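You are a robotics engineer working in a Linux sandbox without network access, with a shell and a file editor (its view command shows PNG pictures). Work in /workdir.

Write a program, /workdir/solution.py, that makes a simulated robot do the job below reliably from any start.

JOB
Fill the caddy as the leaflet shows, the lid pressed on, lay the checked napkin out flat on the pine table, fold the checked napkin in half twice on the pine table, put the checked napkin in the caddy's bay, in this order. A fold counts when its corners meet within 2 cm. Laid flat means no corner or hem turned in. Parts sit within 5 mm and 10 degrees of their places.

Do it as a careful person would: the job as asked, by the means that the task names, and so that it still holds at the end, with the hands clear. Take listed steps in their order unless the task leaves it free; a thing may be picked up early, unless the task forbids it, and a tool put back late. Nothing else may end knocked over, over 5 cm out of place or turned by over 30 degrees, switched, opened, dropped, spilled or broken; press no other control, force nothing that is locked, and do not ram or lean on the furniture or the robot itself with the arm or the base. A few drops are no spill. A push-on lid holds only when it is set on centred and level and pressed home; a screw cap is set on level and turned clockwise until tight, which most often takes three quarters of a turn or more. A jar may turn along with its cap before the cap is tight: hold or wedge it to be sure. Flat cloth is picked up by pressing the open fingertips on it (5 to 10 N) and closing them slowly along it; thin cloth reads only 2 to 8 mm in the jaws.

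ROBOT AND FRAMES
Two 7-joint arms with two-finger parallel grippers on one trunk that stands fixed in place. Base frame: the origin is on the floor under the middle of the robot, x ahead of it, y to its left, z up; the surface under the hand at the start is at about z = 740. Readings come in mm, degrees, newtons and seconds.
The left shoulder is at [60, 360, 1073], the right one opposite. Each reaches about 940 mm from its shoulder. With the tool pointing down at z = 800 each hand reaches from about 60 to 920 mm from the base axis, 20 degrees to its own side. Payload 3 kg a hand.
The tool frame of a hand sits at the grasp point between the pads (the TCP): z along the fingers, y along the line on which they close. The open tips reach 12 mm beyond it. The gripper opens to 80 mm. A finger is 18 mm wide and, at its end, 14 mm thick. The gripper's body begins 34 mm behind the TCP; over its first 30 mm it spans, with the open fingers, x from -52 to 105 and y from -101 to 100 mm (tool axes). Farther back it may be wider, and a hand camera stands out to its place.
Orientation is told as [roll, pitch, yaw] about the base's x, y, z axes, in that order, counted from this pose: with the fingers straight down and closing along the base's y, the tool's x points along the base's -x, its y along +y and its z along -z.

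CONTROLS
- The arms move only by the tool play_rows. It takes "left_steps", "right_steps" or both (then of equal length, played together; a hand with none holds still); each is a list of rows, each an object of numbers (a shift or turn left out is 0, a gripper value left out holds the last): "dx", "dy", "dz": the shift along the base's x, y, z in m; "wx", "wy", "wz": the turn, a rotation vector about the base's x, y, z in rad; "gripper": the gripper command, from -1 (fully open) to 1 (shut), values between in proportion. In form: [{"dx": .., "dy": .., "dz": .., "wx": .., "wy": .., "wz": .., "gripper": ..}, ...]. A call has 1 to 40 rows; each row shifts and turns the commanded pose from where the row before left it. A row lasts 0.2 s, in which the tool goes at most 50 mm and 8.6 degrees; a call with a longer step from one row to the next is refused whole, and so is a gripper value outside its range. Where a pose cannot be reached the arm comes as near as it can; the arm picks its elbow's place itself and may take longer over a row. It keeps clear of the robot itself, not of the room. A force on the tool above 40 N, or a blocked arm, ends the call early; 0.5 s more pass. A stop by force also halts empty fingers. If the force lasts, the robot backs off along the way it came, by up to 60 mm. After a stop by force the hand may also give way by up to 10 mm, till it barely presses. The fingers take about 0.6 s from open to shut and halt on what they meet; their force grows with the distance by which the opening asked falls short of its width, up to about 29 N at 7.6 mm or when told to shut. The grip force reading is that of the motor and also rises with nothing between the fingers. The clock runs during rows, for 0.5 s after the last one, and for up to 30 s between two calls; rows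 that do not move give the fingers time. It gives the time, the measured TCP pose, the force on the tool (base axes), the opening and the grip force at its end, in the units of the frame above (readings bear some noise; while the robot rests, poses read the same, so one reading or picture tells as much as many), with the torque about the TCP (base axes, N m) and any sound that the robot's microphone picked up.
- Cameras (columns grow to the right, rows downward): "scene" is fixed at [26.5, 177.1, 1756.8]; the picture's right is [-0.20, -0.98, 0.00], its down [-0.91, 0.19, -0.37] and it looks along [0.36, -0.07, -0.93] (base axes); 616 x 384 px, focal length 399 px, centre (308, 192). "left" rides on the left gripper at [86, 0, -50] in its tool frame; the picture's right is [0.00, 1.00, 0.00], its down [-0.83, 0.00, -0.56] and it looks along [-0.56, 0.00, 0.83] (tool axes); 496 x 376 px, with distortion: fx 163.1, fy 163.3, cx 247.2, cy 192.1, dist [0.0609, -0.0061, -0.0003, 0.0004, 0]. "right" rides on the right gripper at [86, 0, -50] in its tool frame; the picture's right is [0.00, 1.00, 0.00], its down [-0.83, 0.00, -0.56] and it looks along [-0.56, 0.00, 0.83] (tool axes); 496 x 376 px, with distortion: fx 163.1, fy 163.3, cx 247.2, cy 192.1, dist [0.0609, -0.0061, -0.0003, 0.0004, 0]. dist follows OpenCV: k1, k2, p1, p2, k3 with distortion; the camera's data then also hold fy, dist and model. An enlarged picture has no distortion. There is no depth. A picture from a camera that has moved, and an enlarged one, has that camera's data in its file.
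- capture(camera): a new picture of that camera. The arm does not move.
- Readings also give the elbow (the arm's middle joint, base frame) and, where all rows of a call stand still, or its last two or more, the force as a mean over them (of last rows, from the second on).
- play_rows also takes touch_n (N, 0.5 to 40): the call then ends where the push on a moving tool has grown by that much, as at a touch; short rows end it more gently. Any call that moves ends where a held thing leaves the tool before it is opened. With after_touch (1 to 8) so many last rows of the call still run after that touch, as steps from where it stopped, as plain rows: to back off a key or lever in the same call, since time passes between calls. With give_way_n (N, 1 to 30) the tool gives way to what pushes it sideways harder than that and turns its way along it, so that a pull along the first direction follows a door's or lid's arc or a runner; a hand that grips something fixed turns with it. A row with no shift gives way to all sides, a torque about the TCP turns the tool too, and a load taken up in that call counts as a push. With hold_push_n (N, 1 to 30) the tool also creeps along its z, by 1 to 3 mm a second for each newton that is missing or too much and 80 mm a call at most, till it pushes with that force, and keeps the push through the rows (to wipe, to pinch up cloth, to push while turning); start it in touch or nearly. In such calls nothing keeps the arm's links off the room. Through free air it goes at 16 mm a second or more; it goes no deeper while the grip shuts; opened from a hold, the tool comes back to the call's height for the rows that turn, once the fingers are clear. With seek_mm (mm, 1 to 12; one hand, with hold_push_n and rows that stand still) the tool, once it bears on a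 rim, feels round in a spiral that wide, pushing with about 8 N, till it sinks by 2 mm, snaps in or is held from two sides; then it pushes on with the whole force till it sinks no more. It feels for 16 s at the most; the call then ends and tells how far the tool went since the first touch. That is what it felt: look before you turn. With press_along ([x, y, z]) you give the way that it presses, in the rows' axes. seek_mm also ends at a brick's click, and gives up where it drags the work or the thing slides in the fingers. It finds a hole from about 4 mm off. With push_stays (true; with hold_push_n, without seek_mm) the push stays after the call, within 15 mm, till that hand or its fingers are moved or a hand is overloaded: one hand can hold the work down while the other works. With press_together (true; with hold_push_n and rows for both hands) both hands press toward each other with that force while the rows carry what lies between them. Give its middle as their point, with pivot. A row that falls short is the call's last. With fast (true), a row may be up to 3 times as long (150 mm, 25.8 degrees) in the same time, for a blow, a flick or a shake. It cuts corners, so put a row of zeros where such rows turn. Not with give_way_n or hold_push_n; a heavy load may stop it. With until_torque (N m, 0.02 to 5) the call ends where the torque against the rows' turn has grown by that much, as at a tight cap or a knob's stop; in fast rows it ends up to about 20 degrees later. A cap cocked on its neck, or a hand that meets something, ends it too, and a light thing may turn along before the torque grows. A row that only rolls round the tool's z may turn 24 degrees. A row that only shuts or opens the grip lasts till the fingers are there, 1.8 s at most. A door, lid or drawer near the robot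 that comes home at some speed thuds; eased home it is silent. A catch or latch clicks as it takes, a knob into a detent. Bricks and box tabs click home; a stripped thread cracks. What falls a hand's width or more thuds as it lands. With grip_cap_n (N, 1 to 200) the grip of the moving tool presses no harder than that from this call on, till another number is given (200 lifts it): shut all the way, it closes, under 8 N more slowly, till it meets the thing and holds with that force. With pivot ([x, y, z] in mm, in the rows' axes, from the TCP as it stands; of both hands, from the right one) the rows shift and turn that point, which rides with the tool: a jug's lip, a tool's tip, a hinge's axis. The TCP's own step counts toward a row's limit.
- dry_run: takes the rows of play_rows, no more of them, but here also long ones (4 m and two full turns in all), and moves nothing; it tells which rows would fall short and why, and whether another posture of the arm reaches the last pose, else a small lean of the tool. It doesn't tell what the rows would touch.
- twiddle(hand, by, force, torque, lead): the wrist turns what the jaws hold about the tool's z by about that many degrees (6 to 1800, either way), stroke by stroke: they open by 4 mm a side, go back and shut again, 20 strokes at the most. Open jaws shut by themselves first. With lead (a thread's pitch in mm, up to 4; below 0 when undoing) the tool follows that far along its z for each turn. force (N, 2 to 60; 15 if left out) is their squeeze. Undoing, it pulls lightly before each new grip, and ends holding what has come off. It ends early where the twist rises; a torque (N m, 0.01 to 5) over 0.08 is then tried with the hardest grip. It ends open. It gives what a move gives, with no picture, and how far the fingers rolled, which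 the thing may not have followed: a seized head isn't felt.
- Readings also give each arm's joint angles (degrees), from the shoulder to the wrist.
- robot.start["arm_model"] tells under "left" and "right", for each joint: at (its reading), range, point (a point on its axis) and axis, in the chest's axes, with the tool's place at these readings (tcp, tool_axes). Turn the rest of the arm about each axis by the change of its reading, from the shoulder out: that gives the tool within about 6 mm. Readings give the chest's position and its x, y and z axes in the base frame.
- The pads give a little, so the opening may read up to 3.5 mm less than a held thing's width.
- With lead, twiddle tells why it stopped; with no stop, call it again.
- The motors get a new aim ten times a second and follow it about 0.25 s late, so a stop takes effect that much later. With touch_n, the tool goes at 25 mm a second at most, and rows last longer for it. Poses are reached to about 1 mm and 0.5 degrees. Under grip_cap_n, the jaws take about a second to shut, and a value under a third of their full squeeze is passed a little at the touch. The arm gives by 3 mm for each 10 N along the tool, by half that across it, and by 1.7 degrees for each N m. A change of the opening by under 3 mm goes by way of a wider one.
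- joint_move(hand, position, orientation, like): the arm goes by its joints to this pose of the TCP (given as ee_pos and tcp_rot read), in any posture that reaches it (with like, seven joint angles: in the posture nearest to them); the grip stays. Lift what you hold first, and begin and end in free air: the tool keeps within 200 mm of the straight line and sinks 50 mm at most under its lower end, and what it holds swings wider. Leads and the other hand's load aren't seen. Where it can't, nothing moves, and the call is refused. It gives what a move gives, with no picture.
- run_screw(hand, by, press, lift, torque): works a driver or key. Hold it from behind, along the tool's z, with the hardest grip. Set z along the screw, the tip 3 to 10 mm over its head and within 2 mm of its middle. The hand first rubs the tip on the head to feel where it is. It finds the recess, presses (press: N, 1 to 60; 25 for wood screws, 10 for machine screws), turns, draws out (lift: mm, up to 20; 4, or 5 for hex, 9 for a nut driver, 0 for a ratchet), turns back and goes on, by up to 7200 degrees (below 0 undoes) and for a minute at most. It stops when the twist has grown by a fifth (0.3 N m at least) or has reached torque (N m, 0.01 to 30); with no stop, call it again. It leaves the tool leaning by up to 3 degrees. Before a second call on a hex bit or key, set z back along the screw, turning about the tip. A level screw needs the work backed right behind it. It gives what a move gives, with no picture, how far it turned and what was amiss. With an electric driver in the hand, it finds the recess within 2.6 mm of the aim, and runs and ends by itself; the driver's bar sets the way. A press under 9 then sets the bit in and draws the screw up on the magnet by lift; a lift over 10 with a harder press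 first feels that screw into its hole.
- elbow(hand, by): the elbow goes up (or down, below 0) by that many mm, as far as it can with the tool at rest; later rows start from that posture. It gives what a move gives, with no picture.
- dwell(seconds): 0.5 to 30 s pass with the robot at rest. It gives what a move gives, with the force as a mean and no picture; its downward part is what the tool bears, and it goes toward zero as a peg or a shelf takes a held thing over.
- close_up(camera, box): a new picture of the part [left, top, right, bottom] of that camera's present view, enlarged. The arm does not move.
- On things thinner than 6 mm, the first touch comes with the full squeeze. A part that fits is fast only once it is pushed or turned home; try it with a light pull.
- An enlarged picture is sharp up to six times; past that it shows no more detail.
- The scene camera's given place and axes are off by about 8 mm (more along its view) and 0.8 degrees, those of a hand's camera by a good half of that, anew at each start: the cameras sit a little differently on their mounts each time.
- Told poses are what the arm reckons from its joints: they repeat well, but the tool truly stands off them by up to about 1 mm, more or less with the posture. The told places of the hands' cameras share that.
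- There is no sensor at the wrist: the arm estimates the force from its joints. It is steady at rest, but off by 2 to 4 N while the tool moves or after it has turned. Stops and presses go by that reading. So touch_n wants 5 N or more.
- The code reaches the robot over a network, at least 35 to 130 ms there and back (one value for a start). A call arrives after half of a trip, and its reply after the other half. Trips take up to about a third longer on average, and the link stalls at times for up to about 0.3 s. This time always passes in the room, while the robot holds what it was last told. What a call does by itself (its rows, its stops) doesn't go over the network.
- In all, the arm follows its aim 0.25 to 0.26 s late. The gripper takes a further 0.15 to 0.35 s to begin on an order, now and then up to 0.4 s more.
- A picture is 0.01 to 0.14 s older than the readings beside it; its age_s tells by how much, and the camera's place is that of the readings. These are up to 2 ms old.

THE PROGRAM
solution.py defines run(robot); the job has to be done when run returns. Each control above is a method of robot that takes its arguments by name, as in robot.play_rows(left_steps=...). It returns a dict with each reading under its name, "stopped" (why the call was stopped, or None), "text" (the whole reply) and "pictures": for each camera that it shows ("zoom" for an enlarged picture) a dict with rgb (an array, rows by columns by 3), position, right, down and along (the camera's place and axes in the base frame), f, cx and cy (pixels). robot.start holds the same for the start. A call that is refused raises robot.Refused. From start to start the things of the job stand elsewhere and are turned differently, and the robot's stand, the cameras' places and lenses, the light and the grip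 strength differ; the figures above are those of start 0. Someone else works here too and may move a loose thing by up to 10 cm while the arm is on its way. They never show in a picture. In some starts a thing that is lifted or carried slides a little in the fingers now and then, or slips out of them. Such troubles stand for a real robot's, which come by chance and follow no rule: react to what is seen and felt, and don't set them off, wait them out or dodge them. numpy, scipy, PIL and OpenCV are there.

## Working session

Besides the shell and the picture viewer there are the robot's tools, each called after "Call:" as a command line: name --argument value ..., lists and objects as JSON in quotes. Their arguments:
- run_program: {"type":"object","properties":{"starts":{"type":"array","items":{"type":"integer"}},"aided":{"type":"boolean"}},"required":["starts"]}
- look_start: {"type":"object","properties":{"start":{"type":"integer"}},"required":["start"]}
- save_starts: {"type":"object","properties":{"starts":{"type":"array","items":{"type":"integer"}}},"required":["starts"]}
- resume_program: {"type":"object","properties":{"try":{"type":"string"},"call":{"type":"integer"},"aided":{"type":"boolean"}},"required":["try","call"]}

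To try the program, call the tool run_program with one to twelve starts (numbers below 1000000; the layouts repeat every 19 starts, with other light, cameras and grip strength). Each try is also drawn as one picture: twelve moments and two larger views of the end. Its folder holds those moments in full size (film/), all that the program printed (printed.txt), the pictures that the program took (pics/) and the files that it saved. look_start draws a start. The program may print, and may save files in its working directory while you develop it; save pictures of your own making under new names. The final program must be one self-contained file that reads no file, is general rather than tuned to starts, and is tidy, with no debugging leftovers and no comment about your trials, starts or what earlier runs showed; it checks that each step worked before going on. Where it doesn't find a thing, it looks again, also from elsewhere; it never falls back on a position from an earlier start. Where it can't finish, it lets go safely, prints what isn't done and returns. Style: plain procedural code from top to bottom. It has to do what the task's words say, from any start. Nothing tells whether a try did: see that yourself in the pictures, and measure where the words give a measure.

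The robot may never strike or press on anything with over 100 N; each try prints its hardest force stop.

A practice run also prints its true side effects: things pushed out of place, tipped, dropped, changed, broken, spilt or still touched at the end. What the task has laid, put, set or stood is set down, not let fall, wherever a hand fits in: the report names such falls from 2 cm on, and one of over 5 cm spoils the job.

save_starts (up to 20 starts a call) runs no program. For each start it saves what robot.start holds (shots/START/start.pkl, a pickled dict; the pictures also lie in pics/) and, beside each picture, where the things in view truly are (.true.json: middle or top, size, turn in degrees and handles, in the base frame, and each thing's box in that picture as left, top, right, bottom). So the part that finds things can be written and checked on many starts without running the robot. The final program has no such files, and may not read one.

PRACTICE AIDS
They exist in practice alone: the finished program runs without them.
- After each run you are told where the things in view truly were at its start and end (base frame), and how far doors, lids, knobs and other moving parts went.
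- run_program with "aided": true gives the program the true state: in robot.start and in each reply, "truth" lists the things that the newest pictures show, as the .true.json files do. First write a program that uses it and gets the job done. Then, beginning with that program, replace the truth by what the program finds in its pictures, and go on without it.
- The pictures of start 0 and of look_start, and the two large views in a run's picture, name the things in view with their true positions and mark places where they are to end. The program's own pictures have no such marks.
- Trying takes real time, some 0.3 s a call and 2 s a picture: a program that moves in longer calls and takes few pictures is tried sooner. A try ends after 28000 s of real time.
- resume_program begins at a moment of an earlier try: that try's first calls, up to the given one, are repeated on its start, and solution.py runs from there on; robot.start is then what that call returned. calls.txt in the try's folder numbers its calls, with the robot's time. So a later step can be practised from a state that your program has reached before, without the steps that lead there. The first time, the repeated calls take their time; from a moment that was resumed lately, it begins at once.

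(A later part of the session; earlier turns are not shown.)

```bash
cd /workdir && cat f/60_fill.py; ls -d tries/066* runs/066* 2>/dev/null | head -3; cat lg.sh
```

```text
# ---------------------------------------------------------------- filling the caddy

PARTS = (*SHAKERS, 'pot', 'lid')
WELL_FLOOR = TABLE + 6
LID_OVERLAP = 8.0
GRIP_HEIGHT = dict.fromkeys(SHAKERS, 50.0) | {'pot': 37.0, 'lid': 27.0}
GRIP_WIDTH = dict.fromkeys(SHAKERS, 32.0) | {'pot': 42.0, 'lid': 15.0}


def wells_middle():
    return at_height(from_frame([WELLS['pot'][0], 0.0], state['caddy']), WELL_TOP)


def free_wells():
    return tuple(name for name in WELLS if name not in state['placed'])


def seat(name):
    """Where the part's base belongs."""
    if name == 'lid':
        return seat('pot') + (HEIGHT['pot'] - LID_OVERLAP) * UP
    return at_height(from_frame(WELLS[name][:2], state['caddy']), WELL_FLOOR)


def known_parts():
    return state['loose'] | {name: (seat(name), UP) for name in state['placed']}


def find_caddy(hand):
    """Look for the caddy from above, from one place after another."""
    for eye in ((460, -110, 1100), (460, 130, 1100), (460, -330, 1100), (640, -110, 1110)):
        turned = tool(0 if hand == 'right' else -40, 20 if eye[0] < 600 else 0)
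        go(way_to(hand, eye - turned @ CAMERA_ON_TOOL, turned))
        caddy, match = spot_caddy(wide_view(hand), free_wells())
        log('spot caddy', caddy, match)  #D
        if match > 0.38:
            state['caddy'] = caddy
            return
    raise GiveUp('the caddy was not found')


def calibrate(hand):
    """See the wells from three sides, and fit both the caddy's place and how the camera sits on its mount."""
    make_room_for(hand)
    sides = {'right': ((-55, 330, 22), (10, 170, 12), (95, 220, 25)), 'left': ((-45, 330, 32), (5, 220, 35), (55, 260, 40))}
    for attempt in range(3):
        if attempt or 'caddy' not in state:
            find_caddy(hand)
        middle, views = wells_middle(), []
        for swing, distance, slant in sides[hand]:
            go(way_to(hand, *viewpoint(hand, middle, bearing(hand, middle) + swing, distance, slant), 80))
            views.append(close_view(hand, middle, 125))
        guesses = [spot_caddy(view, free_wells(), state['caddy'])[0] for view in views]
        caddy, share = fit_caddy(views, guesses, free_wells(), calibrate=True)
        log('calibrated', hand, caddy, share, state['mount'][hand])  #D
        keep('cal', views=views)  #D
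        if share > 0.4:
            state['caddy'], state['wood'][hand] = caddy, wood_colour(views, caddy)
            return
        state['mount'][hand] = np.zeros(6)
    raise GiveUp(f'the {hand} camera could not be set right on the caddy')


def confirm_caddy(hand, guess):
    """Refine the caddy's place from where the hand is; tells whether it is about there."""
    view = close_view(hand, at_height(from_frame([WELLS['pot'][0], 0.0], guess), WELL_TOP), 130)
    caddy, share = fit_caddy([view], [guess], free_wells())
    log('confirm', caddy - state['caddy'], share)  #D
    keep('re', views=[view])  #D
    if share > 0.3:
        state['caddy'] = caddy
    return share > 0.3


def refind_caddy(hand):
    """Look at the caddy from above, and find it anew if it has been moved."""
    for swing in (0, 40, -40):
        middle = (at_height(state['caddy'], WELL_TOP) + wells_middle()) / 2
        go(way_to(hand, *viewpoint(hand, middle, bearing(hand, middle) + swing, 330, 22), clear=TABLE + 160))
        if confirm_caddy(hand, state['caddy']) or confirm_caddy(hand, spot_caddy(wide_view(hand), free_wells(), state['caddy'])[0]):
            return
    raise GiveUp('the caddy was not found again')


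def survey(thorough, shun):
    """Find the parts that are not yet in the caddy, from a row of places, or two rows if thorough."""
    hand, views = 'right', []
    make_room_for(hand)
    if thorough:
        refind_caddy(hand)
    middle = state['caddy'][:2]
    for reach_out, pitch in ((60, 5), (-160, 15))[not thorough:]:
        for side in sorted((-190, 0, 190), key=lambda side: side * (middle[1] - position(hand)[1])):
            eye = np.array([max(middle[0] + reach_out, 340), middle[1] + side, 1080])
            go(way_to(hand, eye - tool(0, pitch) @ CAMERA_ON_TOOL, tool(0, pitch), 80))
            views += [as_view(call('close_up', camera=hand, box=box)['pictures']['zoom'], hand)
                      for box in ([0, 20, 290, 240], [206, 20, 496, 240])]
    keep('survey', views=views)  #D
    state['survey'] = views
    state['loose'] = spot_parts(views, [name for name in PARTS if name not in state['placed']], middle,
                                [seat(name) for name in state['placed']] + shun)
    for name, pose in state['loose'].items(): log('survey', name, *pose)  #D


def is_part(views, name, base, axis, least, sunk=0.0):
    """Whether the views show this part at this pose, rather than nothing or another shaker."""
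    scores = {other: part_scores(views, other, base[None], axis[None], 2.0, sunk)[0]
              for other in (SHAKERS if name in SHAKERS else [name])}
    log('   is', name, np.array(list(scores.values())))  #D
    return scores[name] > max(least, max(scores.values()) - 0.1) and base[2] > TABLE - 5


def inspect(hand, name, base, axis):
    """Look at a part closely from two sides; gives the views and the part's pose."""
    middle, views = middle_of(name, base, axis), []
    facing, now = bearing(hand, middle), heading(orientation(hand)[:, 1]) - 90
    for swing in sorted((-40, 40), key=lambda swing: abs(wrap(facing + swing - now))):
        go(way_to(hand, *viewpoint(hand, middle, facing + swing, 215, 33), 80))
        views.append(close_view(hand, middle, 62))
    fits = part_candidates(views, name, floor_grid(middle[:2] - 48, middle[:2] + 49, 4.0))
    base, axis, _ = max(fits + [fit_part(views, name, base, axis, 5.0, 1.5)],
                        key=lambda fit: fit[2] - 0.003 * np.linalg.norm(middle_of(name, *fit[:2]) - middle))
    base, axis, _ = fit_part(views, name, base, axis, 2.5, 0.6)
    log('inspect', name, base, axis, _)  #D
    keep('insp', views=views, name=name, base=base, axis=axis)  #D
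    return views, base, axis


def hand_points(gap):
    """Points on the fingers, and points under the gripper's body, in the tool's axes."""
    fingers = [(x, side * (gap / 2 + out * (14 + (12 - z) / 4)), z)
               for x in (-9, 0, 9) for side in (-1, 1) for out in (0, 0.5, 1) for z in (12, 0, -12, -24)]
    body = [(x, y, z) for x in np.linspace(-52, 105, 12) for y in np.linspace(-101, 101, 15) for z in (-34, -64)]
    return np.array(fingers), np.array(body)


def clearance(points, ignore=()):
    """The least distance from these points to the table, the caddy and the parts."""
    local = to_frame(points, state['caddy'])
    wall = np.abs((np.abs(local - BAY) - 107.5).max(1)) - 3.5
    block = np.maximum((np.abs(local) - CADDY_HALF).max(1), local[:, 0] + 75)
    gaps = [points[:, 2] - TABLE, np.maximum(wall, points[:, 2] - TABLE - 30), np.maximum(block, points[:, 2] - WELL_TOP)]
    for name, (base, axis) in known_parts().items():
        if name not in ignore:
            rise = (points - base) @ axis
            away = np.linalg.norm(points - base - rise[:, None] * axis, axis=1)
            gaps.append(np.maximum(away - CYLINDER[name][0], np.abs(rise - HEIGHT[name] / 2) - HEIGHT[name] / 2))
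    return np.min(gaps)


def cloth_under(points):
    """The share of these places that the survey shows covered by the napkin's red checks."""
    layers = [(view, *sample(view, project(view, at_height(points, TABLE + 20)[None]))) for view in state['survey']]
    return min((likeness(colour, view['hand'])['red'].mean() for view, colour, inside in layers if inside.all()), default=0.0)


def grip_point(name, base, axis, turned):
    """Where the tool takes the part; one that lies is taken a little above its axis."""
    return base + GRIP_HEIGHT[name] * axis - turned[:, 2] * (4 if axis[2] < 0.6 else 0)


def holds_for(hand, name, base, axis, lean=None):
    """Clear ways to hold the part at this pose, the easiest first: (cost, place, orientation).

    The lean is the angle between the tool and the part's axis, about the line on which the fingers close;
    it is given for a part that is already held."""
    leans = [lean] if lean is not None else (0, 10, -10, 20, -20) if axis[2] >= 0.6 else (75, 70, 80) if name in SHAKERS else (65, 68)
    along_axis = Rotation.align_vectors([axis], [UP])[0].as_matrix()
    fingers, body = hand_points(GRIP_WIDTH[name] + (22 if lean is None else 10))
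    holds = []
    for angle in leans:
        for yaw in range(0, 360, 5 if axis[2] < 0.6 else 10):
            turned = along_axis @ tool(yaw, angle)
            place = grip_point(name, base, axis, turned)
            spots = place + np.concatenate([fingers, body]) @ turned.T
            room = clearance(spots, {name})
            if room > 1 and turned[2, 2] < -0.15:
                ease = abs(wrap(heading(turned[:, 1]) - 90 - bearing(hand, place)))
                holds.append((2 * reach_strain(hand, place, turned) + 1.5 * abs(angle - leans[0]) + 0.1 * ease
                              + 4 * max(0, 12 - room) + 60 * cloth_under(spots[:len(fingers)]), place, turned))
    return sorted((hold for hold in holds if hold[0] < 200), key=lambda hold: hold[0])


def reachable_hold(hand, holds):
    for cost, place, turned in holds[:40]:
        if in_reach(way_to(hand, place + 70 * UP, turned) + [{hand: (place - 4 * UP,)}]):
            log('   hold', hand, cost, turned[:, 2])  #D
            return turned
    return None


def hands_for(name):
    """The hands that have a clear hold on the part, and if possible also at its seat; the right one is preferred."""
    holds = {hand: holds_for(hand, name, *state['loose'][name]) for hand in HANDS}
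    hands = sorted((hand for hand in HANDS if holds[hand]), key=lambda hand: holds[hand][0][0] + 20 * (hand == 'left'))
    return [hand for hand in hands if holds_for(hand, name, seat(name), UP)] or hands


def grips(hand, name):
    return abs(opening(hand) - GRIP_WIDTH[name] + 0.5) < 4


def pick_part(hand, name):
    """Take the part from where it was seen; tells whether the hand holds it."""
    make_room_for(hand)
    views, base, axis = inspect(hand, name, *state['loose'].pop(name))
    if not is_part(views, name, base, axis, 0.45):
        return False
    turned = reachable_hold(hand, holds_for(hand, name, base, axis))
    if turned is None:
        state['loose'][name] = (base, axis)
        return False
    gap, back = GRIP_WIDTH[name] + 22, -turned[:, 2]
    if not travel(hand, grip_point(name, base, axis, turned) + 48 * back, turned, 80):
        return False
    views.append(close_view(hand, middle_of(name, base, axis), 50))
    keep('fin', views=views, name=name, base=base, axis=axis)  #D
    log('   still', part_scores(views[-1:], name, base[None], axis[None], 2.5)[0])  #D
    if part_scores(views[-1:], name, base[None], axis[None], 2.5)[0] < 0.35:
        return False
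    base, axis, _ = fit_pose(views, name, base, axis, 1.5, 0.0 if axis[2] > 0.9999 else 2.0, 0.6)
    log('final', name, base, axis, _)  #D
    state['near'] = min(state['near'], middle_of(name, base, axis)[0])
    place = grip_point(name, base, axis, turned)
    go([{hand: (None, None, gap)}, {hand: (place + 28 * back, turned)}], step=12)
    move(hand, place, turned, touch_n=8)
    if np.linalg.norm(position(hand) - place) < 6:
        set_gap([hand], 0)
        if grips(hand, name):
            state['held'] = ((base - position(hand)) @ orientation(hand) * [1, 0, 1], unit(axis @ orientation(hand) * [1, 0, 1]))
            return True
        set_gap([hand], gap)
    move(hand, position(hand) + 60 * back, step=20)
    return False


def check_grip(hand, name):
    """See whether the held part has slid in the fingers, and if so note where it is now."""
    place, turned = position(hand), orientation(hand)
    base, axis = state['held']
    view = close_view(hand, place + turned @ middle_of(name, base, axis), 55)
    view.update(told=((view['told'][0] - place) @ turned, view['told'][1] @ turned), floor=-np.inf)
    before = part_scores([view], name, base[None], axis[None], 1.5)[0]
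    base, axis, score = fit_pose([view], name, base, axis, np.array([2.0, 0.3, 5.0]), np.array([0.0, 4.0, 0.0]), 0.8)
    log('grip', name, before, score, base - state['held'][0], axis - state['held'][1])  #D
    keep('held', views=[view], name=name)  #D
    if score > before + 0.08 and np.linalg.norm(base - state['held'][0]) > 4:
        state['held'] = (base, axis)


def carry_height(name, start, end):
    """How high the held part's base must be to pass over all that lies between two places."""
    way = np.linspace(start[:2], end[:2], 30)
    tops = [base[2] + HEIGHT[other] for other, (base, _) in known_parts().items()
            if np.linalg.norm(way - base[:2], axis=1).min() < 65]
    return max(tops + [TABLE + 30]) + 12


def carry(hand, name, target):
    """Bring the held part, upright, over the target; gives the tool's orientation there, or None."""
    lean = np.degrees(np.arctan2(state['held'][1][0], -state['held'][1][2]))
    turned = reachable_hold(hand, holds_for(hand, name, target, UP, lean)) if grips(hand, name) else None
    if turned is None:
        return None
    slant = max(abs(lean), np.degrees(np.arccos(min(1.0, -orientation(hand)[2, 2]))))
    height = carry_height(name, position(hand), target) + GRIP_HEIGHT[name] + 1.2 * max(0, slant - 15)
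    arrived = (move(hand, at_height(position(hand), max(height, position(hand)[2])), step=20)
               and go(way_to(hand, at_height(target - turned @ state['held'][0], height), turned, clear=height), step=30))
    return turned if arrived and grips(hand, name) else None


def lower_part(hand, name, target, turned, depth):
    """Lower the held part onto the target, which lies this deep in its hole; tells whether it got there."""
    place = target - turned @ state['held'][0]
    move(hand, place + (depth + 14) * UP, turned, step=20)
    move(hand, place + (depth + 13) * UP, turned)
    move(hand, place - 8 * UP, turned, touch_n=7)
    if depth and grips(hand, name) and position(hand)[2] > place[2] + 3.5 and 'snap' not in state['reading']['text']:
        call('play_rows', **{hand + '_steps': [row()] * 5}, press_along=[0, 0, -1], seek_mm=4, hold_push_n=25 if name == 'lid' else 10)
    log('lowered', name, position(hand) - place)  #D
    if grips(hand, name) and position(hand)[2] < place[2] + (6 if depth > LID_OVERLAP else 14):
        return True
    move(hand, position(hand) + 30 * UP, step=15)
    return False


def let_go(hand, name):
    set_gap([hand], GRIP_WIDTH[name] + 10)
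    clear = position(hand) - 45 * orientation(hand)[:, 2]
    go([{hand: (clear,)}, {hand: (clear + 25 * UP, None, 80)}], step=20)


def seat_part(hand, name):
    """Carry the held part to its seat, set it in and let go; tells whether that was done."""
    for _ in range(3):
        turned = carry(hand, name, seat(name))
        if turned is None:
            return False
        if not confirm_caddy(hand, state['caddy']):
            refind_caddy(hand)
            continue
        if name != 'lid':
            check_grip(hand, name)
        if lower_part(hand, name, seat(name), turned, LID_OVERLAP if name == 'lid' else WELL_TOP - WELL_FLOOR):
            let_go(hand, name)
            return True
    return False


def free_spots():
    """Places in the bay and beside the caddy, the freest first. A lying part needs more room round it than one that stands."""
    spots = [at_height(from_frame(BAY + (10, side), state['caddy']), WELL_FLOOR) for side in (0, 60, -60)]
    spots += [at_height(state['caddy'][:2] + way, TABLE) for way in ((0, -220), (200, -60), (-120, -220))]
    return sorted(spots, key=lambda spot: sum(max(0, (170 if axis[2] < 0.6 else 55) - np.linalg.norm((middle_of(name, base, axis) - spot)[:2]))
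                                              for name, (base, axis) in known_parts().items()))


def lay_aside(hand, turned):
    """Lay what the hand holds down at a free place."""
    spot = free_spots()[0]
    move(hand, at_height(position(hand), max(TABLE + 140, position(hand)[2])), step=20)
    go(way_to(hand, spot + 75 * UP, turned, clear=TABLE + 140), step=30)
    move(hand, spot + 14 * UP, touch_n=7)
    release([hand], opening(hand) + 14)


def stand_aside(hand, name):
    """Stand the held part where it can be taken afresh, or else lay it there."""
    taken_with = orientation(hand)
    for spot in free_spots()[:4]:
        turned = carry(hand, name, spot)
        if turned is not None and lower_part(hand, name, spot, turned, 0):
            state['loose'][name] = (spot, UP)
            return let_go(hand, name)
    if grips(hand, name):
        lay_aside(hand, taken_with)


def press_lid(hand):
    """Press on the knob with shut fingers; tells whether the lid then stands as low as when it is home."""
    home = seat('lid') + (HEIGHT['lid'] + 12) * UP
    turned = reachable_hold(hand, holds_for(hand, 'lid', seat('lid'), UP))
    if turned is None or not go([{hand: (home + 30 * UP, turned, 0)}, {hand: (home + 18 * UP,)}], step=20):
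        return False
    if not move(hand, home - 6 * UP, touch_n=6) or state['reading']['stopped']:
        call('play_rows', **{hand + '_steps': [row()] * 8}, press_along=[0, 0, -1], hold_push_n=25)
    height = position(hand)[2] - home[2]
    log('lid height', height)  #D
    go([{hand: (home + 40 * UP,)}, {hand: (home + 70 * UP, None, 80)}], step=20)
    return abs(height) < 3.5


def sits_right(hand, name):
    """Whether the part is seen upright in its well, from where the hand is or else from two sides."""
    sunk = WELL_TOP - WELL_FLOOR
    return (is_part([close_view(hand, seat(name) + 0.7 * HEIGHT[name] * UP, 50)], name, seat(name), UP, 0.45, sunk)
            or is_part(inspect(hand, name, seat(name), UP)[0], name, seat(name), UP, 0.4, sunk))


def clear_round(name):
    """Move the nearest other loose part out of the gripper's way; tells whether one stood close."""
    middle = middle_of(name, *state['loose'][name])
    gaps = {other: np.linalg.norm(middle_of(other, *pose) - middle) for other, pose in state['loose'].items() if other != name}
    other = min((other for other in gaps if gaps[other] < 140 and hands_for(other)), key=gaps.get, default=None)
    hand = other and hands_for(other)[0]
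    if other and pick_part(hand, other):
        stand_aside(hand, other)
    return other is not None


def shift_lying(name):
    """Take a part that lies by a wall across its flank or by its two ends, and lay it where there is room round it."""
    base, axis = state['loose'].pop(name)
    ways = [(share, quarter, 2 * CYLINDER[name][0] + 15) for share in (0.5, 0.3, 0.7) for quarter in (0, 180)]
    ways += [(0.5, quarter, HEIGHT[name] + 15) for quarter in (-90, 90)]
    for rise, (share, quarter, gap), hand in itertools.product((4, 10, 18), ways, HANDS[::-1]):
        place, turned = base + share * HEIGHT[name] * axis + rise * UP, tool(heading(axis) + quarter)
        if ((rise < 12 or quarter % 180) and reach_strain(hand, place, turned) < 15
                and clearance(place + np.concatenate(hand_points(gap)) @ turned.T) > 0.5):
            log('shift', hand, rise, share, quarter)  #D
            make_room_for(hand)
            if travel(hand, place + 50 * UP, turned, gap):
                move(hand, place, touch_n=8)
                set_gap([hand], 0)
                turns = [tool(yaw + quarter) for yaw in (180, 135, 225, 90, 270)]
                lay_aside(hand, min(turns, key=lambda turned: reach_strain(hand, free_spots()[0], turned)))
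            return


def fill_caddy():
    state['near'] = state['caddy'][0] - 190
    for name in PARTS:
        shun = []
        for attempt in range(10):
            if name not in state['loose']:
                survey(attempt > 1, shun if attempt % 2 == 0 else [])
            last_seen = middle_of(name, *state['loose'].setdefault(name, (seat(name), UP)))
            hands = hands_for(name)
            if not hands:
                if not clear_round(name):
                    shift_lying(name)
                continue
            hand = hands[attempt // 3 % len(hands)]
            if not pick_part(hand, name):
                shun = [last_seen]
            elif not seat_part(hand, name):
                stand_aside(hand, name)
            elif press_lid(hand) if name == 'lid' else sits_right(hand, name):
                state['placed'].append(name)
                break
        else:
            raise GiveUp(f'the {name} is not in its place in the caddy')


runs/066_start152
runs/066_start153
runs/066_start155
#!/bin/bash
# lg.sh run from to : compact log
awk -v a=${2:-0} -v b=${3:-99999} '$1+0>=a && $1+0<=b' runs/$1/log.txt | grep -v "  cand\|  dry" | sed 's/ \+/ /g; s/\.0\b//g' | cut -c1-${W:-170}
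```

```bash
cd /workdir && W=220 ./lg.sh 066_start153 0 400 | head -90
```

```text
 2.9 #1 L[400.5,539.2,1049.7][0.2,-0.2,9.9] F[0.1,-0.1,0] g80 j-11,-28,-15 R[566.7,-162.1,1005.8][0,0,0] F[-0.2,0.4,-2.1] g80 j16,3,5 
 4.2 #2 R[523.4,-110.4,1023.8][0,20.2,0] F[-1.1,-0.1,-0.2] g80 j17,9,7 
 4.2 spot caddy [548,-140.2,90] 0.61
 7.9 #4 R[518.3,-223.1,1013.2][0,2.9,-42.5] F[-1.8,0.4,-3.4] g80 j12,-6,3 
 10.3 #6 R[582.1,-237.1,860][0.1,13,22.8] F[-0.2,-0.1,-1.4] g80 j9,22,4 
 13.2 #8 R[550.7,-258.3,912.5][-0.2,-0.1,107.5] F[1.6,-0.2,4.2] g80 j-3,6,14 
 13.2 calibrated right [544.58,-140.61,90.14] 0.93 [0.3,-2.38,0.51,-0.24,0.36,-0.2]
 17.4 #10 R[399.3,-539.7,1049.2][0.4,0.3,-10.4] F[-1.1,0.8,-1.6] g80 j-29,-27,1 
 22.2 #11 L[554.2,-166.6,1003.2][0,-6.9,-96.7] F[0,4.2,-0.7] g80 j33,32,15 R[399.3,-538.8,1049.3][0.2,0.4,-10.1] F[0.4,-0.1,-1.4] g80 j-29,-27,1 
 24.8 #13 L[521.2,-228.3,906.6][-0.1,-10.1,-46.3] F[1.7,3.3,-0.1] g80 j48,40,3 
 26.7 #15 L[473.6,-256.5,935.1][-0.1,-14.6,3.3] F[0.5,1.4,-0.6] g80 j68,39,-13 
 26.7 calibrated left [546.17,-140.5,89.95] 0.99 [-0.17,0.79,-5.82,0.1,-0.13,0.17]
 31.9 #17 L[399.8,539,1050][-0.5,-0.1,9.9] F[0.1,-0.3,-1.6] g80 j28,-44,-51 
 31.9 elbow left [28,-44,-51,147,-35,68,11] [-72, 502.8, 1335]
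 33.8 #18 {'left hand out of reach, approached as far as the arm can': 'row 1'}
 35.5 #19 R[456,-330.2,1009][0,14.9,0.1] F[-1.8,-0.7,-1.2] g80 j-15,-13,19 
 38 #22 R[457.2,-142.3,1009.6][0.1,14.8,0] F[-0.4,1.1,-1.4] g80 j-5,-5,30 
 40 #25 R[455.6,49.9,1009.8][-0.2,15.1,-0.1] F[-1.5,0,-1.7] g80 j4,17,41 
 40 survey pot [317.91,-281.12,748.92] [-0.21,-0.27,0.94]
 40 survey lid [402.69,-338.09,742.23] [0,0,1]
 40 survey salt [381.94,-105.65,752.54] [0,0,1]
 40 survey chili [320.78,57.38,740.52] [0,0,1]
 40 survey pepper [313.48,-112.37,741.39] [0,0,1]
 50.2 #28 R[357.6,-103.5,927.1][0,-7.9,-1.8] F[-0.6,-0.2,-0.7] g80 j4,-17,41 
 53.6 #30 R[376.2,-130.7,926.9][-0.1,-8,78.3] F[2.6,-0.9,2.8] g80 j24,-14,12 
 53.6 inspect salt [381.94,-104.97,751.96] [0,0,1] 0.84
 53.6 is salt [0.87,0.37,0.37]
 53.6 hold right 0.16 [0,0,-1]
 56.6 #33 R[381.8,-105.9,849.7][0.3,0,40.3] F[0.3,-0.6,1.1] g80 j17,4,19 
 56.6 still 0.89
 56.6 final salt [381.85,-104.93,751.94] [0,0,1] 0.86
 58.3 #35 R[381.6,-105.1,830.6][0.3,0,39.9] F[0.9,-0.1,1.3] g54 j18,7,18 
 60 #36 R[382,-104.7,801.9][-0.2,-0.2,39.8] F[-2,-0.5,-0.1] g54 j21,13,14 
 61.4 #37 R[381.9,-104.7,801.5][-0.2,-0.1,39.8] F[-1,-0.3,-1] g31.5 j21,13,14 
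 61.4 hold right 0.09 [0,0,-1]
 62.4 #39 R[381.5,-105.5,831.7][-0.2,-0.1,39.8] F[-1.5,-1.1,-1.7] g31.5 j18,7,18 
 65.1 #40 R[626.6,-251.3,832.2][-0.4,-0.3,9.9] F[-1.5,-0.5,-2.8] g31.5 j6,26,4 
 65.1 confirm [-1.81,-0.33,0.21] 0.54
 65.1 grip salt 0.68 0.78 [0.98,1.08,-2.11] [0.02,0,0]
 66.1 #43 R[623.5,-250.4,825.3][0.1,-0.1,9.9] F[-2.4,-0.3,-2.8] g31.5 j5,26,5 
 66.9 #44 R[623.7,-251.8,825][0.1,-0.2,10.5] F[-1.9,-0.4,-2.5] g31.5 j5,27,5 
 69.1 #45 R[624.8,-252.2,795.4][0,-0.1,9.9] F[1.7,0.9,0.5] g31.5 j6,30,4 row 1 (right hand): force changed by as much as was asked {'stopped in row 1 (right hand)': "the force on the tool changed by as much as was asked;
 69.1 lowered salt [0.93,-0.63,-0.16]
 70.5 #46 R[623.7,-252.3,795.4][0,-0.1,9.9] F[1.6,0.4,0.2] g41.6 j6,30,4 
 72.1 #47 R[622.9,-252,865][0,0.3,9.9] F[0.9,0.1,-0.1] g79.6 j5,22,5 
 72.1 is salt [0.9,0.41,0.41]
 75 #49 R[281.6,-115.6,900.9][0.2,1.6,4.5] F[0.9,0.3,-0.3] g79.6 j28,-19,22 
 77.7 #51 R[311.4,-145,901.2][0,2.2,84.2] F[2.3,-0.7,1.8] g79.6 j35,-17,6 
 77.7 inspect pepper [313.13,-112.38,740.43] [0,0,1] 0.93
 77.7 is pepper [0.39,0.93,0.39]
 77.7 hold right 0.44 [0,0,-1]
 80.7 #54 R[312.4,-112.8,838.6][-0.2,0.3,40] F[0.9,-0.5,2.1] g79.6 j28,0,15 
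 80.7 still 0.91
 80.7 final pepper [313.06,-112.3,740.5] [0,0,1] 0.92
 82.5 #56 R[313.4,-112.3,818.5][0.1,-0.2,39.9] F[2.3,1.1,1.6] g53.6 j28,3,14 
 84.2 #57 R[312.8,-112.1,790.5][0.1,-0.2,40] F[-1.3,-1.2,0.1] g53.6 j32,10,9 
 86 #58 R[312.9,-112.2,790.6][-0.3,-0.1,39.9] F[-0.7,-1,-0.2] g31.5 j33,10,8 
 86 hold right 0.19 [0,0,-1]
 87.7 #60 R[313.2,-111.6,872][-0.3,0,39.9] F[-1,-0.4,-1] g31.5 j29,-8,16 
 90.2 #61 R[572.3,-252.5,872.1][0.2,0,9.9] F[-1.7,-0.4,-3.3] g31.5 j11,14,0 
 90.2 confirm [0.4,0.2,-0.01] 0.78
 90.2 grip pepper 0.71 0.78 [-1.09,0.8,-1.57] [0.04,0,0]
 91.7 #64 R[573.3,-251.3,826.4][0.2,-0.1,9.9] F[-3,0.1,-1.1] g31.5 j11,20,0 
 92.5 #65 R[571.8,-251.7,824.7][-0.3,-0.1,10.4] F[-2.5,-1.2,-1.3] g31.5 j12,20,0 
 94.5 #66 R[574,-251.6,796.7][0.1,-0.1,9.9] F[0.4,0.2,-0.2] g31.5 j11,25,0 row 1 (right hand): force changed by as much as was asked {'stopped in row 1 (right hand)': "the force on the tool changed by as much as was aske
 94.5 lowered pepper [1,-0.03,0.6]
 95.9 #67 R[574,-251.6,796.6][0.1,-0.1,9.9] F[0.5,0.6,-0.2] g41.4 j11,25,0 
 98 #68 R[572.8,-251.6,866.8][0.1,-0.1,9.9] F[0.6,0,-1.3] g79.4 j11,15,0 
 98 is pepper [0.31,0.68,0.31]
 101.2 #70 R[296.7,49.6,914.8][-0.3,-8,18.1] F[1.2,-0.6,-0.3] g79.4 j38,0,22 
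 103.8 #72 R[325.4,32.9,914.5][0.3,-8.2,98.2] F[4.2,0,2] g79.4 j34,0,21 
 103.8 inspect chili [320.58,57.77,740.11] [0,0,1] 0.88
 103.8 is chili [0.33,0.33,0.89]
 103.8 hold right 0.2 [0,0,-1]
 106.7 #75 R[319.7,57.8,838.2][-0.1,0.1,59.8] F[1.9,0.3,2.8] g79.4 j43,16,14 
 106.7 still 0.87
 106.7 final chili [320.59,57.78,740.07] [0,0,1] 0.87
 108.5 #77 R[321.3,57.6,818.3][-0.1,0.1,59.8] F[2.3,-0.5,1.3] g53.6 j43,19,12 
 110.2 #78 R[319.7,58.1,789.9][0.1,-0.1,60.2] F[-0.9,0.3,-0.3] g53.6 j44,23,11 
 111.6 #79 R[319.8,57.9,789.8][0.1,-0.1,60.2] F[-0.8,0.2,-0.1] g31.4 j44,23,11 
 111.6 hold right 0.32 [0,0,-1]
 113.3 #81 R[320.5,58,871.7][0.1,-0.1,60.2] F[-1,0.6,-0.1] g31.4 j41,11,16 
 116.4 #82 R[522.1,-251.7,871.8][-0.1,-0.1,9.9] F[-1.9,1.2,-4.6] g31.4 j17,8,-3 
 116.4 confirm [-0.08,0,0.03] 0.92
 116.4 grip chili 0.71 0.74 [-0.45,-0.14,-1.24] [0.05,0,0]
 117.8 #85 R[521.4,-251.4,825.6][0,0,10] F[-2.3,1.7,-3] g31.4 j19,15,-5 
 118.6 #86 R[521.4,-251.8,824.6][0,0,10] F[-2.2,1,-2.5] g31.4 j19,15,-5 
 120.7 #87 R[522.4,-251.5,795.7][0,0,10] F[-0.9,-0.6,0.3] g31.4 j18,20,-4 row 1 (right hand): force changed by as much as was asked {'stopped in row 1 (right hand)': "the force on the tool changed by as much as was asked
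 120.7 lowered chili [0.65,0.25,-0.03]
 121.9 #88 R[522.4,-251.5,795.7][0,0,10] F[-0.5,-0.7,-0.4] g42.4 j18,20,-4 
```

```bash
cd /workdir && W=260 ./lg.sh 066_start153 122 200 | head -70; ls runs/066_start153; cat runs/066_start153/report* 2>/dev/null | head -30
```

```text
 123.9 #89 R[522.2,-251.5,865.4][0,-0.1,10] F[0.2,-0.8,-0.7] g80 j19,9,-6 
 123.9 is chili [0.28,0.28,0.72]
 126.7 #91 R[399.5,-540.7,1050.1][0.4,-0.3,-9.7] F[1.1,0.8,-1.2] g80 j-3,-29,-23 
 131.2 #92 L[274,-265.9,881.1][0.3,12.3,-28.4] F[0.2,0.7,-0.3] g80 j38,44,38 
 133.8 #94 L[321.1,-263.3,912][0.2,-8.3,-109.2] F[-0.2,1.9,0.4] g80 j20,44,53 
 133.8 inspect pot [317.99,-280.77,746.86] [-0.17,-0.31,0.93] 0.94
 133.8 is pot [0.94]
 133.8 hold left 22.06 [0,0.31,-0.95]
 138.5 #97 L[312.1,-307.1,827.8][17.8,-0.7,1.8] F[1.9,0.5,1.6] g80 j57,61,24 
 138.5 still 0.12
 143.5 #99 L[399.2,541.3,1049.5][-0.2,0,9.9] F[1.2,-1.5,1.3] g80 j-4,-29,-22 
 145.1 #100 R[454.9,-330.1,1009.3][-0.3,15.1,0] F[-0.6,-0.7,-0.4] g80 j11,-13,-6 
 147 #103 L[399.5,542,1049][0.1,0,10] F[1.3,-0.1,0.7] g80 j-4,-29,-22 R[455.2,-140.5,1009.4][0,14.9,0.1] F[0.4,-0.5,-1.2] g80 j21,-4,5 
 148.7 #106 R[454.7,49.1,1009.2][-0.2,14.9,0] F[-0.8,-0.7,-0.9] g80 j30,13,13 
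 148.7 survey pot [322.99,-306.39,739.84] [0,0,1]
 148.7 survey lid [402.56,-338.28,741.44] [0,0,1]
 154.9 #109 R[399.7,-539.7,1049.2][0.8,0.3,-9.7] F[1.2,0.9,-1.1] g80 j0,-30,-26 
 160.1 #110 L[284.6,-287,874.5][0.1,12,-28.6] F[1.5,0.1,-0.2] g80 j51,44,23 
 163.4 #112 L[329.5,-283.2,904][-0.3,-7.9,-108.5] F[1.1,2.6,-1] g80 j35,40,36 
 163.4 inspect pot [324.35,-306.75,740.05] [0,0,1] 0.86
 163.4 is pot [0.92]
 163.4 hold left 0.16 [0,0,-1]
 166.4 #115 L[324.7,-307,825.1][0,0.1,-70.2] F[1.7,1.7,-0.1] g80 j50,50,23 
 166.4 still 0.94
 166.4 final pot [323.97,-306.75,740.72] [0,0,1] 0.89
 168 #117 L[324.2,-306.4,805.5][0,0.1,-69.7] F[2.1,1.4,0.3] g64 j50,52,22 
 169.7 #118 L[323.6,-306.6,777.5][0,0.1,-69.7] F[-0.4,1.2,0.6] g64 j51,55,21 
 171.7 #119 L[323.3,-306.6,777.6][0,0.1,-70.1] F[-0.3,1.2,0.4] g41.2 j51,55,21 
 171.7 hold left 34.8 [-0,0,-1]
 173.4 #121 L[323.6,-306.5,858.9][0.1,-0.2,-70.1] F[-1.3,0.2,-2] g41.2 j49,46,24 
 175.6 #122 L[468.5,-251.8,859.2][-0.2,0.4,-50.1] F[-1,0.5,-0.8] g0 j42,49,18 row 6 (left hand): the held thing left the tool {'stopped in row 6 (left hand)': 'the held thing left the tool; the commanded pose is now the measured one'}
 180.1 #123 L[400.2,540.3,1049.1][0,-0.1,9.7] F[-1.2,-0.9,0.2] g79.8 j-10,-28,-16 {'heard': 'crash'} heard: crash
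 182.3 #124 R[506,-208.9,1013.8][-0.1,3,18.8] F[0.3,-1.6,-0.8] g80 j22,-7,-4 
 182.3 confirm [-0.03,0.51,-0.03] 0.94
 183.9 #126 R[686.3,-330.1,1023.1][0.3,5,-0.1] F[0,0.2,1.2] g80 j12,19,-11 
 185.7 #129 R[686.1,-139.5,1021.4][-0.1,4.9,-0.2] F[1.1,0.6,-1.2] g80 j25,25,-7 
 187.4 #132 R[685.7,49.1,1023.1][-0.2,4.9,0.1] F[-0.3,-0.6,-0.8] g80 j34,45,-3 
 189.4 #135 R[454.9,49.7,1010][-0.1,14.9,-0.1] F[-0.4,-0.2,-0.9] g80 j40,13,2 
 191.1 #138 R[454.9,-140.6,1009.9][0.5,15.1,0.2] F[-1.4,0.3,-1.2] g80 j30,-4,-4 
 192.8 #141 R[455.4,-329.7,1008.9][-0.1,15.3,0.1] F[-1,0.7,-1.6] g80 j22,-13,-18 
 192.8 survey lid [400.84,-338.25,741.87] [0,0,1]
 198.1 #144 R[445.9,-241.3,910.2][-0.4,-8.2,-25.4] F[0.3,-0.5,-2.3] g80 j20,-9,-3 
calls.txt
film
film.png
k01_cal.pkl
k02_cal.pkl
k03_survey.pkl
k04_insp.pkl
k05_fin.pkl
k06_re.pkl
k07_held.pkl
k08_insp.pkl
k09_fin.pkl
k10_re.pkl
k11_held.pkl
k12_insp.pkl
k13_fin.pkl
k14_re.pkl
k15_held.pkl
k16_insp.pkl
k17_fin.pkl
k18_survey.pkl
k19_insp.pkl
k20_fin.pkl
k21_re.pkl
k22_survey.pkl
k23_insp.pkl
k24_re.pkl
k25_survey.pkl
k26_insp.pkl
k27_re.pkl
k28_survey.pkl
k29_insp.pkl
k30_re.pkl
k31_survey.pkl
k32_insp.pkl
k33_re.pkl
k34_survey.pkl
k35_insp.pkl
k36_re.pkl
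k37_survey.pkl
k38_insp.pkl
k39_re.pkl
k40_survey.pkl
k41_insp.pkl
k42_re.pkl
k43_survey.pkl
k44_insp.pkl
log.txt
pics
printed.txt
solution.py
```

```bash
cd /workdir && cat rs.py; cat x15.py; cat mk.sh; cat dev*.py 2>/dev/null | head -120; ls
```

```text
import pickle, os
V = {}
def restore_state(robot, path):
    state.update(pickle.load(open('/workdir/runs/' + path, 'rb'))['state']); state.update(robot=robot, reading=robot.start)
    for v in state.get('survey', []): v['colour'] = np.log(cv2.GaussianBlur(v['rgb'].astype(np.float32), (0, 0), 0.7) + 8)
def variant():
    for k in range(100):
        try: os.close(os.open('/workdir/cnt/%d' % k, os.O_CREAT | os.O_EXCL)); return k
        except FileExistsError: pass
def run(robot):
    try: experiment(robot)
    except Exception:
        import traceback; log('CRASH', traceback.format_exc()); print('CRASH', traceback.format_exc()[-200:])
def experiment(robot):
    begin(robot)
    T = {t['name']: t for t in robot.start['truth']}
    state['truth'] = dict(T); state['limit'] = 330
    state['variant'] = variant()
    try:
        calibrate('right'); calibrate('left')
        top = max(t['centre'][1] for n, t in state['truth'].items() if ('shaker' in n and 'board' not in n or 'pot' in n))
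        state['first caddy'] = np.array([0, top + 122 - 215, 0])
        state['near'] = state['caddy'][0] - 225
        log('FILLED', state['near'], work_corner())
        state['napkin'] = work_corner() + (150, 80)
        cloth = lay_flat()
        log('FLAT')
        cloth = fold_twice(cloth)
        if cloth and put_in_bay(cloth): log('DONE')
        else: log('GIVEUP check')
    except GiveUp as reason:
        log('GIVEUP', reason)
#!/bin/bash
# mk.sh [main file] : dev build;  mk.sh final : without the #D lines
cd /workdir
if [ "$1" = final ]; then cat f/[1-9]*.py | grep -v '#D$' > solution.py
else cat f/10_base.py f/05_debug.py f/[2-8]*.py ${1:-f/90_main.py} > solution.py; fi
python3 -c "import solution" && wc -l solution.py; date
import glob,json,os,sys,time,pickle
import numpy as np,cv2
from util import load,sheet,truth
np.set_printoptions(precision=2,suppress=True,linewidth=200)
def use(*names):
    g=sys._getframe(1).f_globals
    for f in sorted(glob.glob('/workdir/f/*.py')):
        if not names or any(os.path.basename(f).startswith(n) for n in names): exec(compile(open(f).read(),f,'exec'),g)
def zooms(run): return sorted(glob.glob(run+'/pics/*zoom.png'))
def runs(p): return sorted(glob.glob(f'runs/{p}*'),key=lambda r:(r.split('_')[0],int(r.split('start')[1].split('_')[0])))
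def num(run): return int(run.split('start')[1].split('_')[0])
def kept(run,tag): return sorted(glob.glob(f'{run}/k*_{tag}.pkl'))
def restore(f,state):
    d=pickle.load(open(f,'rb')); state.clear(); state.update(d['state'])
    for v in d.get('views',[])+state.get('survey',[]): v['colour']=np.log(cv2.GaussianBlur(v['rgb'].astype(np.float32),(0,0),0.7)+8)
    return d
N={'salt':'salt shaker','pepper':'pepper shaker','chili':'chili shaker','pot':'butter pot','lid':'butter pot lid'}
b.sh
chk.py
cl.sh
cnt
dev.py
e1.py
e2.py
e3.py
ed.py
ev.py
f
fh.py
flat.py
fo.py
fs.py
hm.py
hp.py
ids.py
kin.py
lg.sh
looks.py
m.py
mk.sh
mm.py
pics
pk.py
pp.py
ps.py
rs.py
runs
sh.sh
sheet.py
shots
solution.py
src
start0
t1.py
t10.py
t11.py
t12.py
t13.py
t14.py
t15.py
t16.py
t17.py
t18.py
t19.py
t2.py
t20.py
t21.py
t22.py
t23.py
t24.py
t25.py
t26.py
t27.py
t28.py
t29.py
t3.py
t30.py
t4.py
t5.py
t6.py
t7.py
t8.py
t9.py
util.py
v
wv.py
x1.py
x10.py
x11.py
x12.py
x13.py
x14.py
x15.py
x2.py
x3.py
x4.py
x5.py
x6.py
x7.py
x8.py
x9.py
```

```bash
cd /workdir && W=230 ./lg.sh 066_start156 400 470 | head -70
```

```text
 402.1 #290 L[528.8,188.8,1038.3][0.3,14.8,0.4] F[2,0.2,-0.6] g79.9 j39,1,-21 
 402.1 TRUE look [[652,115,741],[330,124,741],[339,108,741],[662,120,746]] 0.5 754
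 402.1 QUAD [[330,105],[334,272],[653,273],[662,116]] [167,319,158,331] [7,0,1,2] 7.24 0.52 weave 0.87
 405.6 #293 L[453.8,214.8,820.1][1.8,0.1,-89.3] F[0.7,-0.1,1.2] g79.9 j41,11,-18 
 406.7 #294 L[344.5,254.1,805.4][2,0.1,-89.1] F[-0.1,-0.5,-0.3] g79.9 j44,2,-22 
 410.8 #295 R[340.7,118.9,820.7][-1.7,0,90.5] F[1.2,0.1,-0.1] g79.9 j54,25,5 
 410.8 still left 115 [3,4,6.54]
 410.8 still right 101 [1.41,2,2]
 410.8 hems left [332.65,265.37] [-1.31,6.47]
 410.8 hems right [332.7,107.2] [2.31,2.19]
 413.1 #300 L[343.5,247.8,763.7][2.3,0,-89.2] F[1.2,-0.9,0.9] g45.5 j23,15,1 R[343.9,121,763.8][-2.2,0.1,91] F[1.2,0.5,-0.7] g45.9 j55,33,3 
 415.3 #301 L[343.4,247.3,753.5][2,0,-89.2] F[1.5,-0.6,4.2] g45.5 j22,17,2 R[342.6,122.3,753.7][-1.9,0,91.1] F[-1.3,-0.8,4.9] g46.2 j55,35,3 
 415.3 press 0.5 0.7
 416.5 #302 L[347.4,247.6,753.3][1.8,0,-89.2] F[4.4,-1.1,4.9] g38.6 j22,18,2 
 422.2 #303 L[351.7,247.4,753.2][2.1,-0.1,-88.8] F[1.5,-1.5,4.4] g31 j22,18,2 
 424.3 #304 L[354.5,247.6,753.9][2.2,-0.1,-88.8] F[1,-2.1,2.4] g22.1 j22,18,2 
 426 #305 L[358.7,247.8,753.6][2.3,-0.1,-88.9] F[1.6,-1.4,3.2] g15.2 j22,18,1 
 428.2 #306 L[363.1,247.7,754][2,0.1,-88.9] F[2.6,-1.2,2.2] g8.2 j22,18,1 row 2 (left hand): force passed its limit at 40 N (the readings are from after the stop) {'stops so far': '1, the hardest at 40 N', 'stopped in row 2 (left 
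 429 #307 {'stops so far': '1, the hardest at 40 N'}
 429.9 #308 {'stops so far': '1, the hardest at 40 N'}
 431.1 #309 L[366.5,247.8,753.7][2.1,0,-88.9] F[0.7,-0.4,5.4] g2.6 j22,18,1 {'stops so far': '1, the hardest at 40 N'}
 432.2 #310 R[347.2,121.3,753.8][-2,0,91.1] F[1.7,0.4,-0.1] g38 j54,35,3 {'stops so far': '1, the hardest at 40 N'}
 438 #311 R[351,121.4,753.9][-2,0,91.1] F[1.1,1.8,-0.8] g31 j54,35,3 {'stops so far': '1, the hardest at 40 N'}
 440.1 #312 R[355,121.8,754.1][-2,0,91.1] F[1.3,1,-0.6] g22.1 j54,35,3 {'stops so far': '1, the hardest at 40 N'}
 441.9 #313 R[358.9,121.7,753.9][-2.1,0,91.1] F[0.6,0.6,1.6] g14.9 j53,35,3 {'stops so far': '1, the hardest at 40 N'}
 443.8 #314 R[362.3,121.9,753.8][-2.1,-0.1,91.1] F[0.7,0.6,1.8] g7.9 j53,35,3 {'stops so far': '1, the hardest at 40 N'}
 445.1 #315 R[365.8,122.3,754.2][-2.1,-0.1,91.1] F[0.5,1.1,2] g2 j53,36,3 {'stops so far': '1, the hardest at 40 N'}
 446.1 #316 {'stops so far': '1, the hardest at 40 N'}
 447 #317 L[366.3,248.2,767.9][2,0,-88.9] F[2.1,-0.7,-0.4] g2.6 j24,14,0 R[365.7,122.1,769.1][-2.1,0,91.1] F[0.8,0.8,-1.3] g2 j52,34,4 {'stops so far': '1, the hardest at 40 N'}
 447 pinch 2.6 2 flat 305
 449.8 #318 L[301.2,247.4,768.5][-19.8,-0.2,-88.9] F[1.4,-0.3,1.3] g2.3 j-25,14,40 R[300,120.6,768][20.2,0.1,91.4] F[0.7,1.1,-1.1] g2 j38,36,21 {'stops so far': '1, the hardest at 40 N'}
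 449.8 TRUE drawn [[587,108,741],[272,138,726],[295,110,756],[594,110,746]] 0.47 772
 449.8 2.3 2
 454.1 #320 L[520.1,251,818.1][-20,0.1,-89.1] F[1.3,-0.8,0.5] g2.3 j-43,38,54 R[520.4,124.5,818.7][20.1,0,90.8] F[0.8,1.2,-0.6] g2 j30,49,15 {'stops so far': '1, the hardest at 40 N'}
 454.1 hems left [594.4,267.6] [-4.62,4.75]
 454.1 hems right [595.6,105.43] [3.23,-8.91]
 454.1 TRUE aimed [[586,107,741],[476,240,749],[516,115,806],[593,109,746]] 0.26 820
 456.1 #323 L[565.3,244.6,777.9][-20.1,0.1,-88.6] F[0.9,-1.2,1] g2.3 j-38,50,51 R[565.5,119.3,777.7][20.1,0,90.8] F[0.6,0.3,0.1] g2 j30,59,14 {'stops so far': '1, the hardest at 40 N'}
 456.1 TRUE landed [[586,107,741],[488,236,745],[561,109,765],[593,109,745]] 0.24 781
 456.1 2.3 2
 457.5 #325 L[565.3,244.7,777.9][-20.1,0.1,-88.6] F[1,-1.3,0.9] g24.4 j-38,50,51 R[565.5,119.4,777.6][20,0,90.8] F[1,1.1,-0.5] g24.1 j30,59,14 {'stops so far': '1, the hardest at 40 N'}
 459.4 #326 L[623.6,245.9,764.1][7.7,0.2,-88.9] F[0.4,-0.9,0.7] g24.4 j-32,46,40 R[623.3,120.2,764.6][-7.9,0,91.3] F[0.5,0.3,-1.1] g24.1 j38,55,3 {'stops so far': '1, the hardest at 40 N'}
 460.9 #327 L[622.7,245.9,850.4][8.2,0.1,-88.9] F[1.1,0.4,-0.6] g24.4 j-41,36,52 R[623.4,119.4,848.7][-7.8,0,91.3] F[2.3,1.7,-1.5] g24.1 j37,46,4 {'stops so far': '1, the hardest at 40 N'}
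 465.1 #328 R[398.9,-538.3,1051][-0.1,-0.1,-9.9] F[1.4,-1.4,1.8] g79.5 j-1,-30,-25 {'stops so far': '1, the hardest at 40 N'}
 467.8 #329 L[549.3,184.1,1039.4][-0.1,14.9,0] F[1.4,0.5,0.7] g79.9 j-41,10,62 R[400,-539.2,1051][-0.4,-0.1,-9.8] F[2.7,-1.4,1.8] g79.5 j-1,-30,-25 {'stops so far': '1, the hardest at 40 N'}
 467.8 TRUE look [[586,107,741],[487,237,744],[587,107,756],[594,108,743]] 0.25 761
 467.8 FOLDED 2
 467.8 QUAD [[435,114],[445,273],[608,261],[594,102]] [160,163,159,160] [2,1,3,6] 6.33 0.25 weave 0
```

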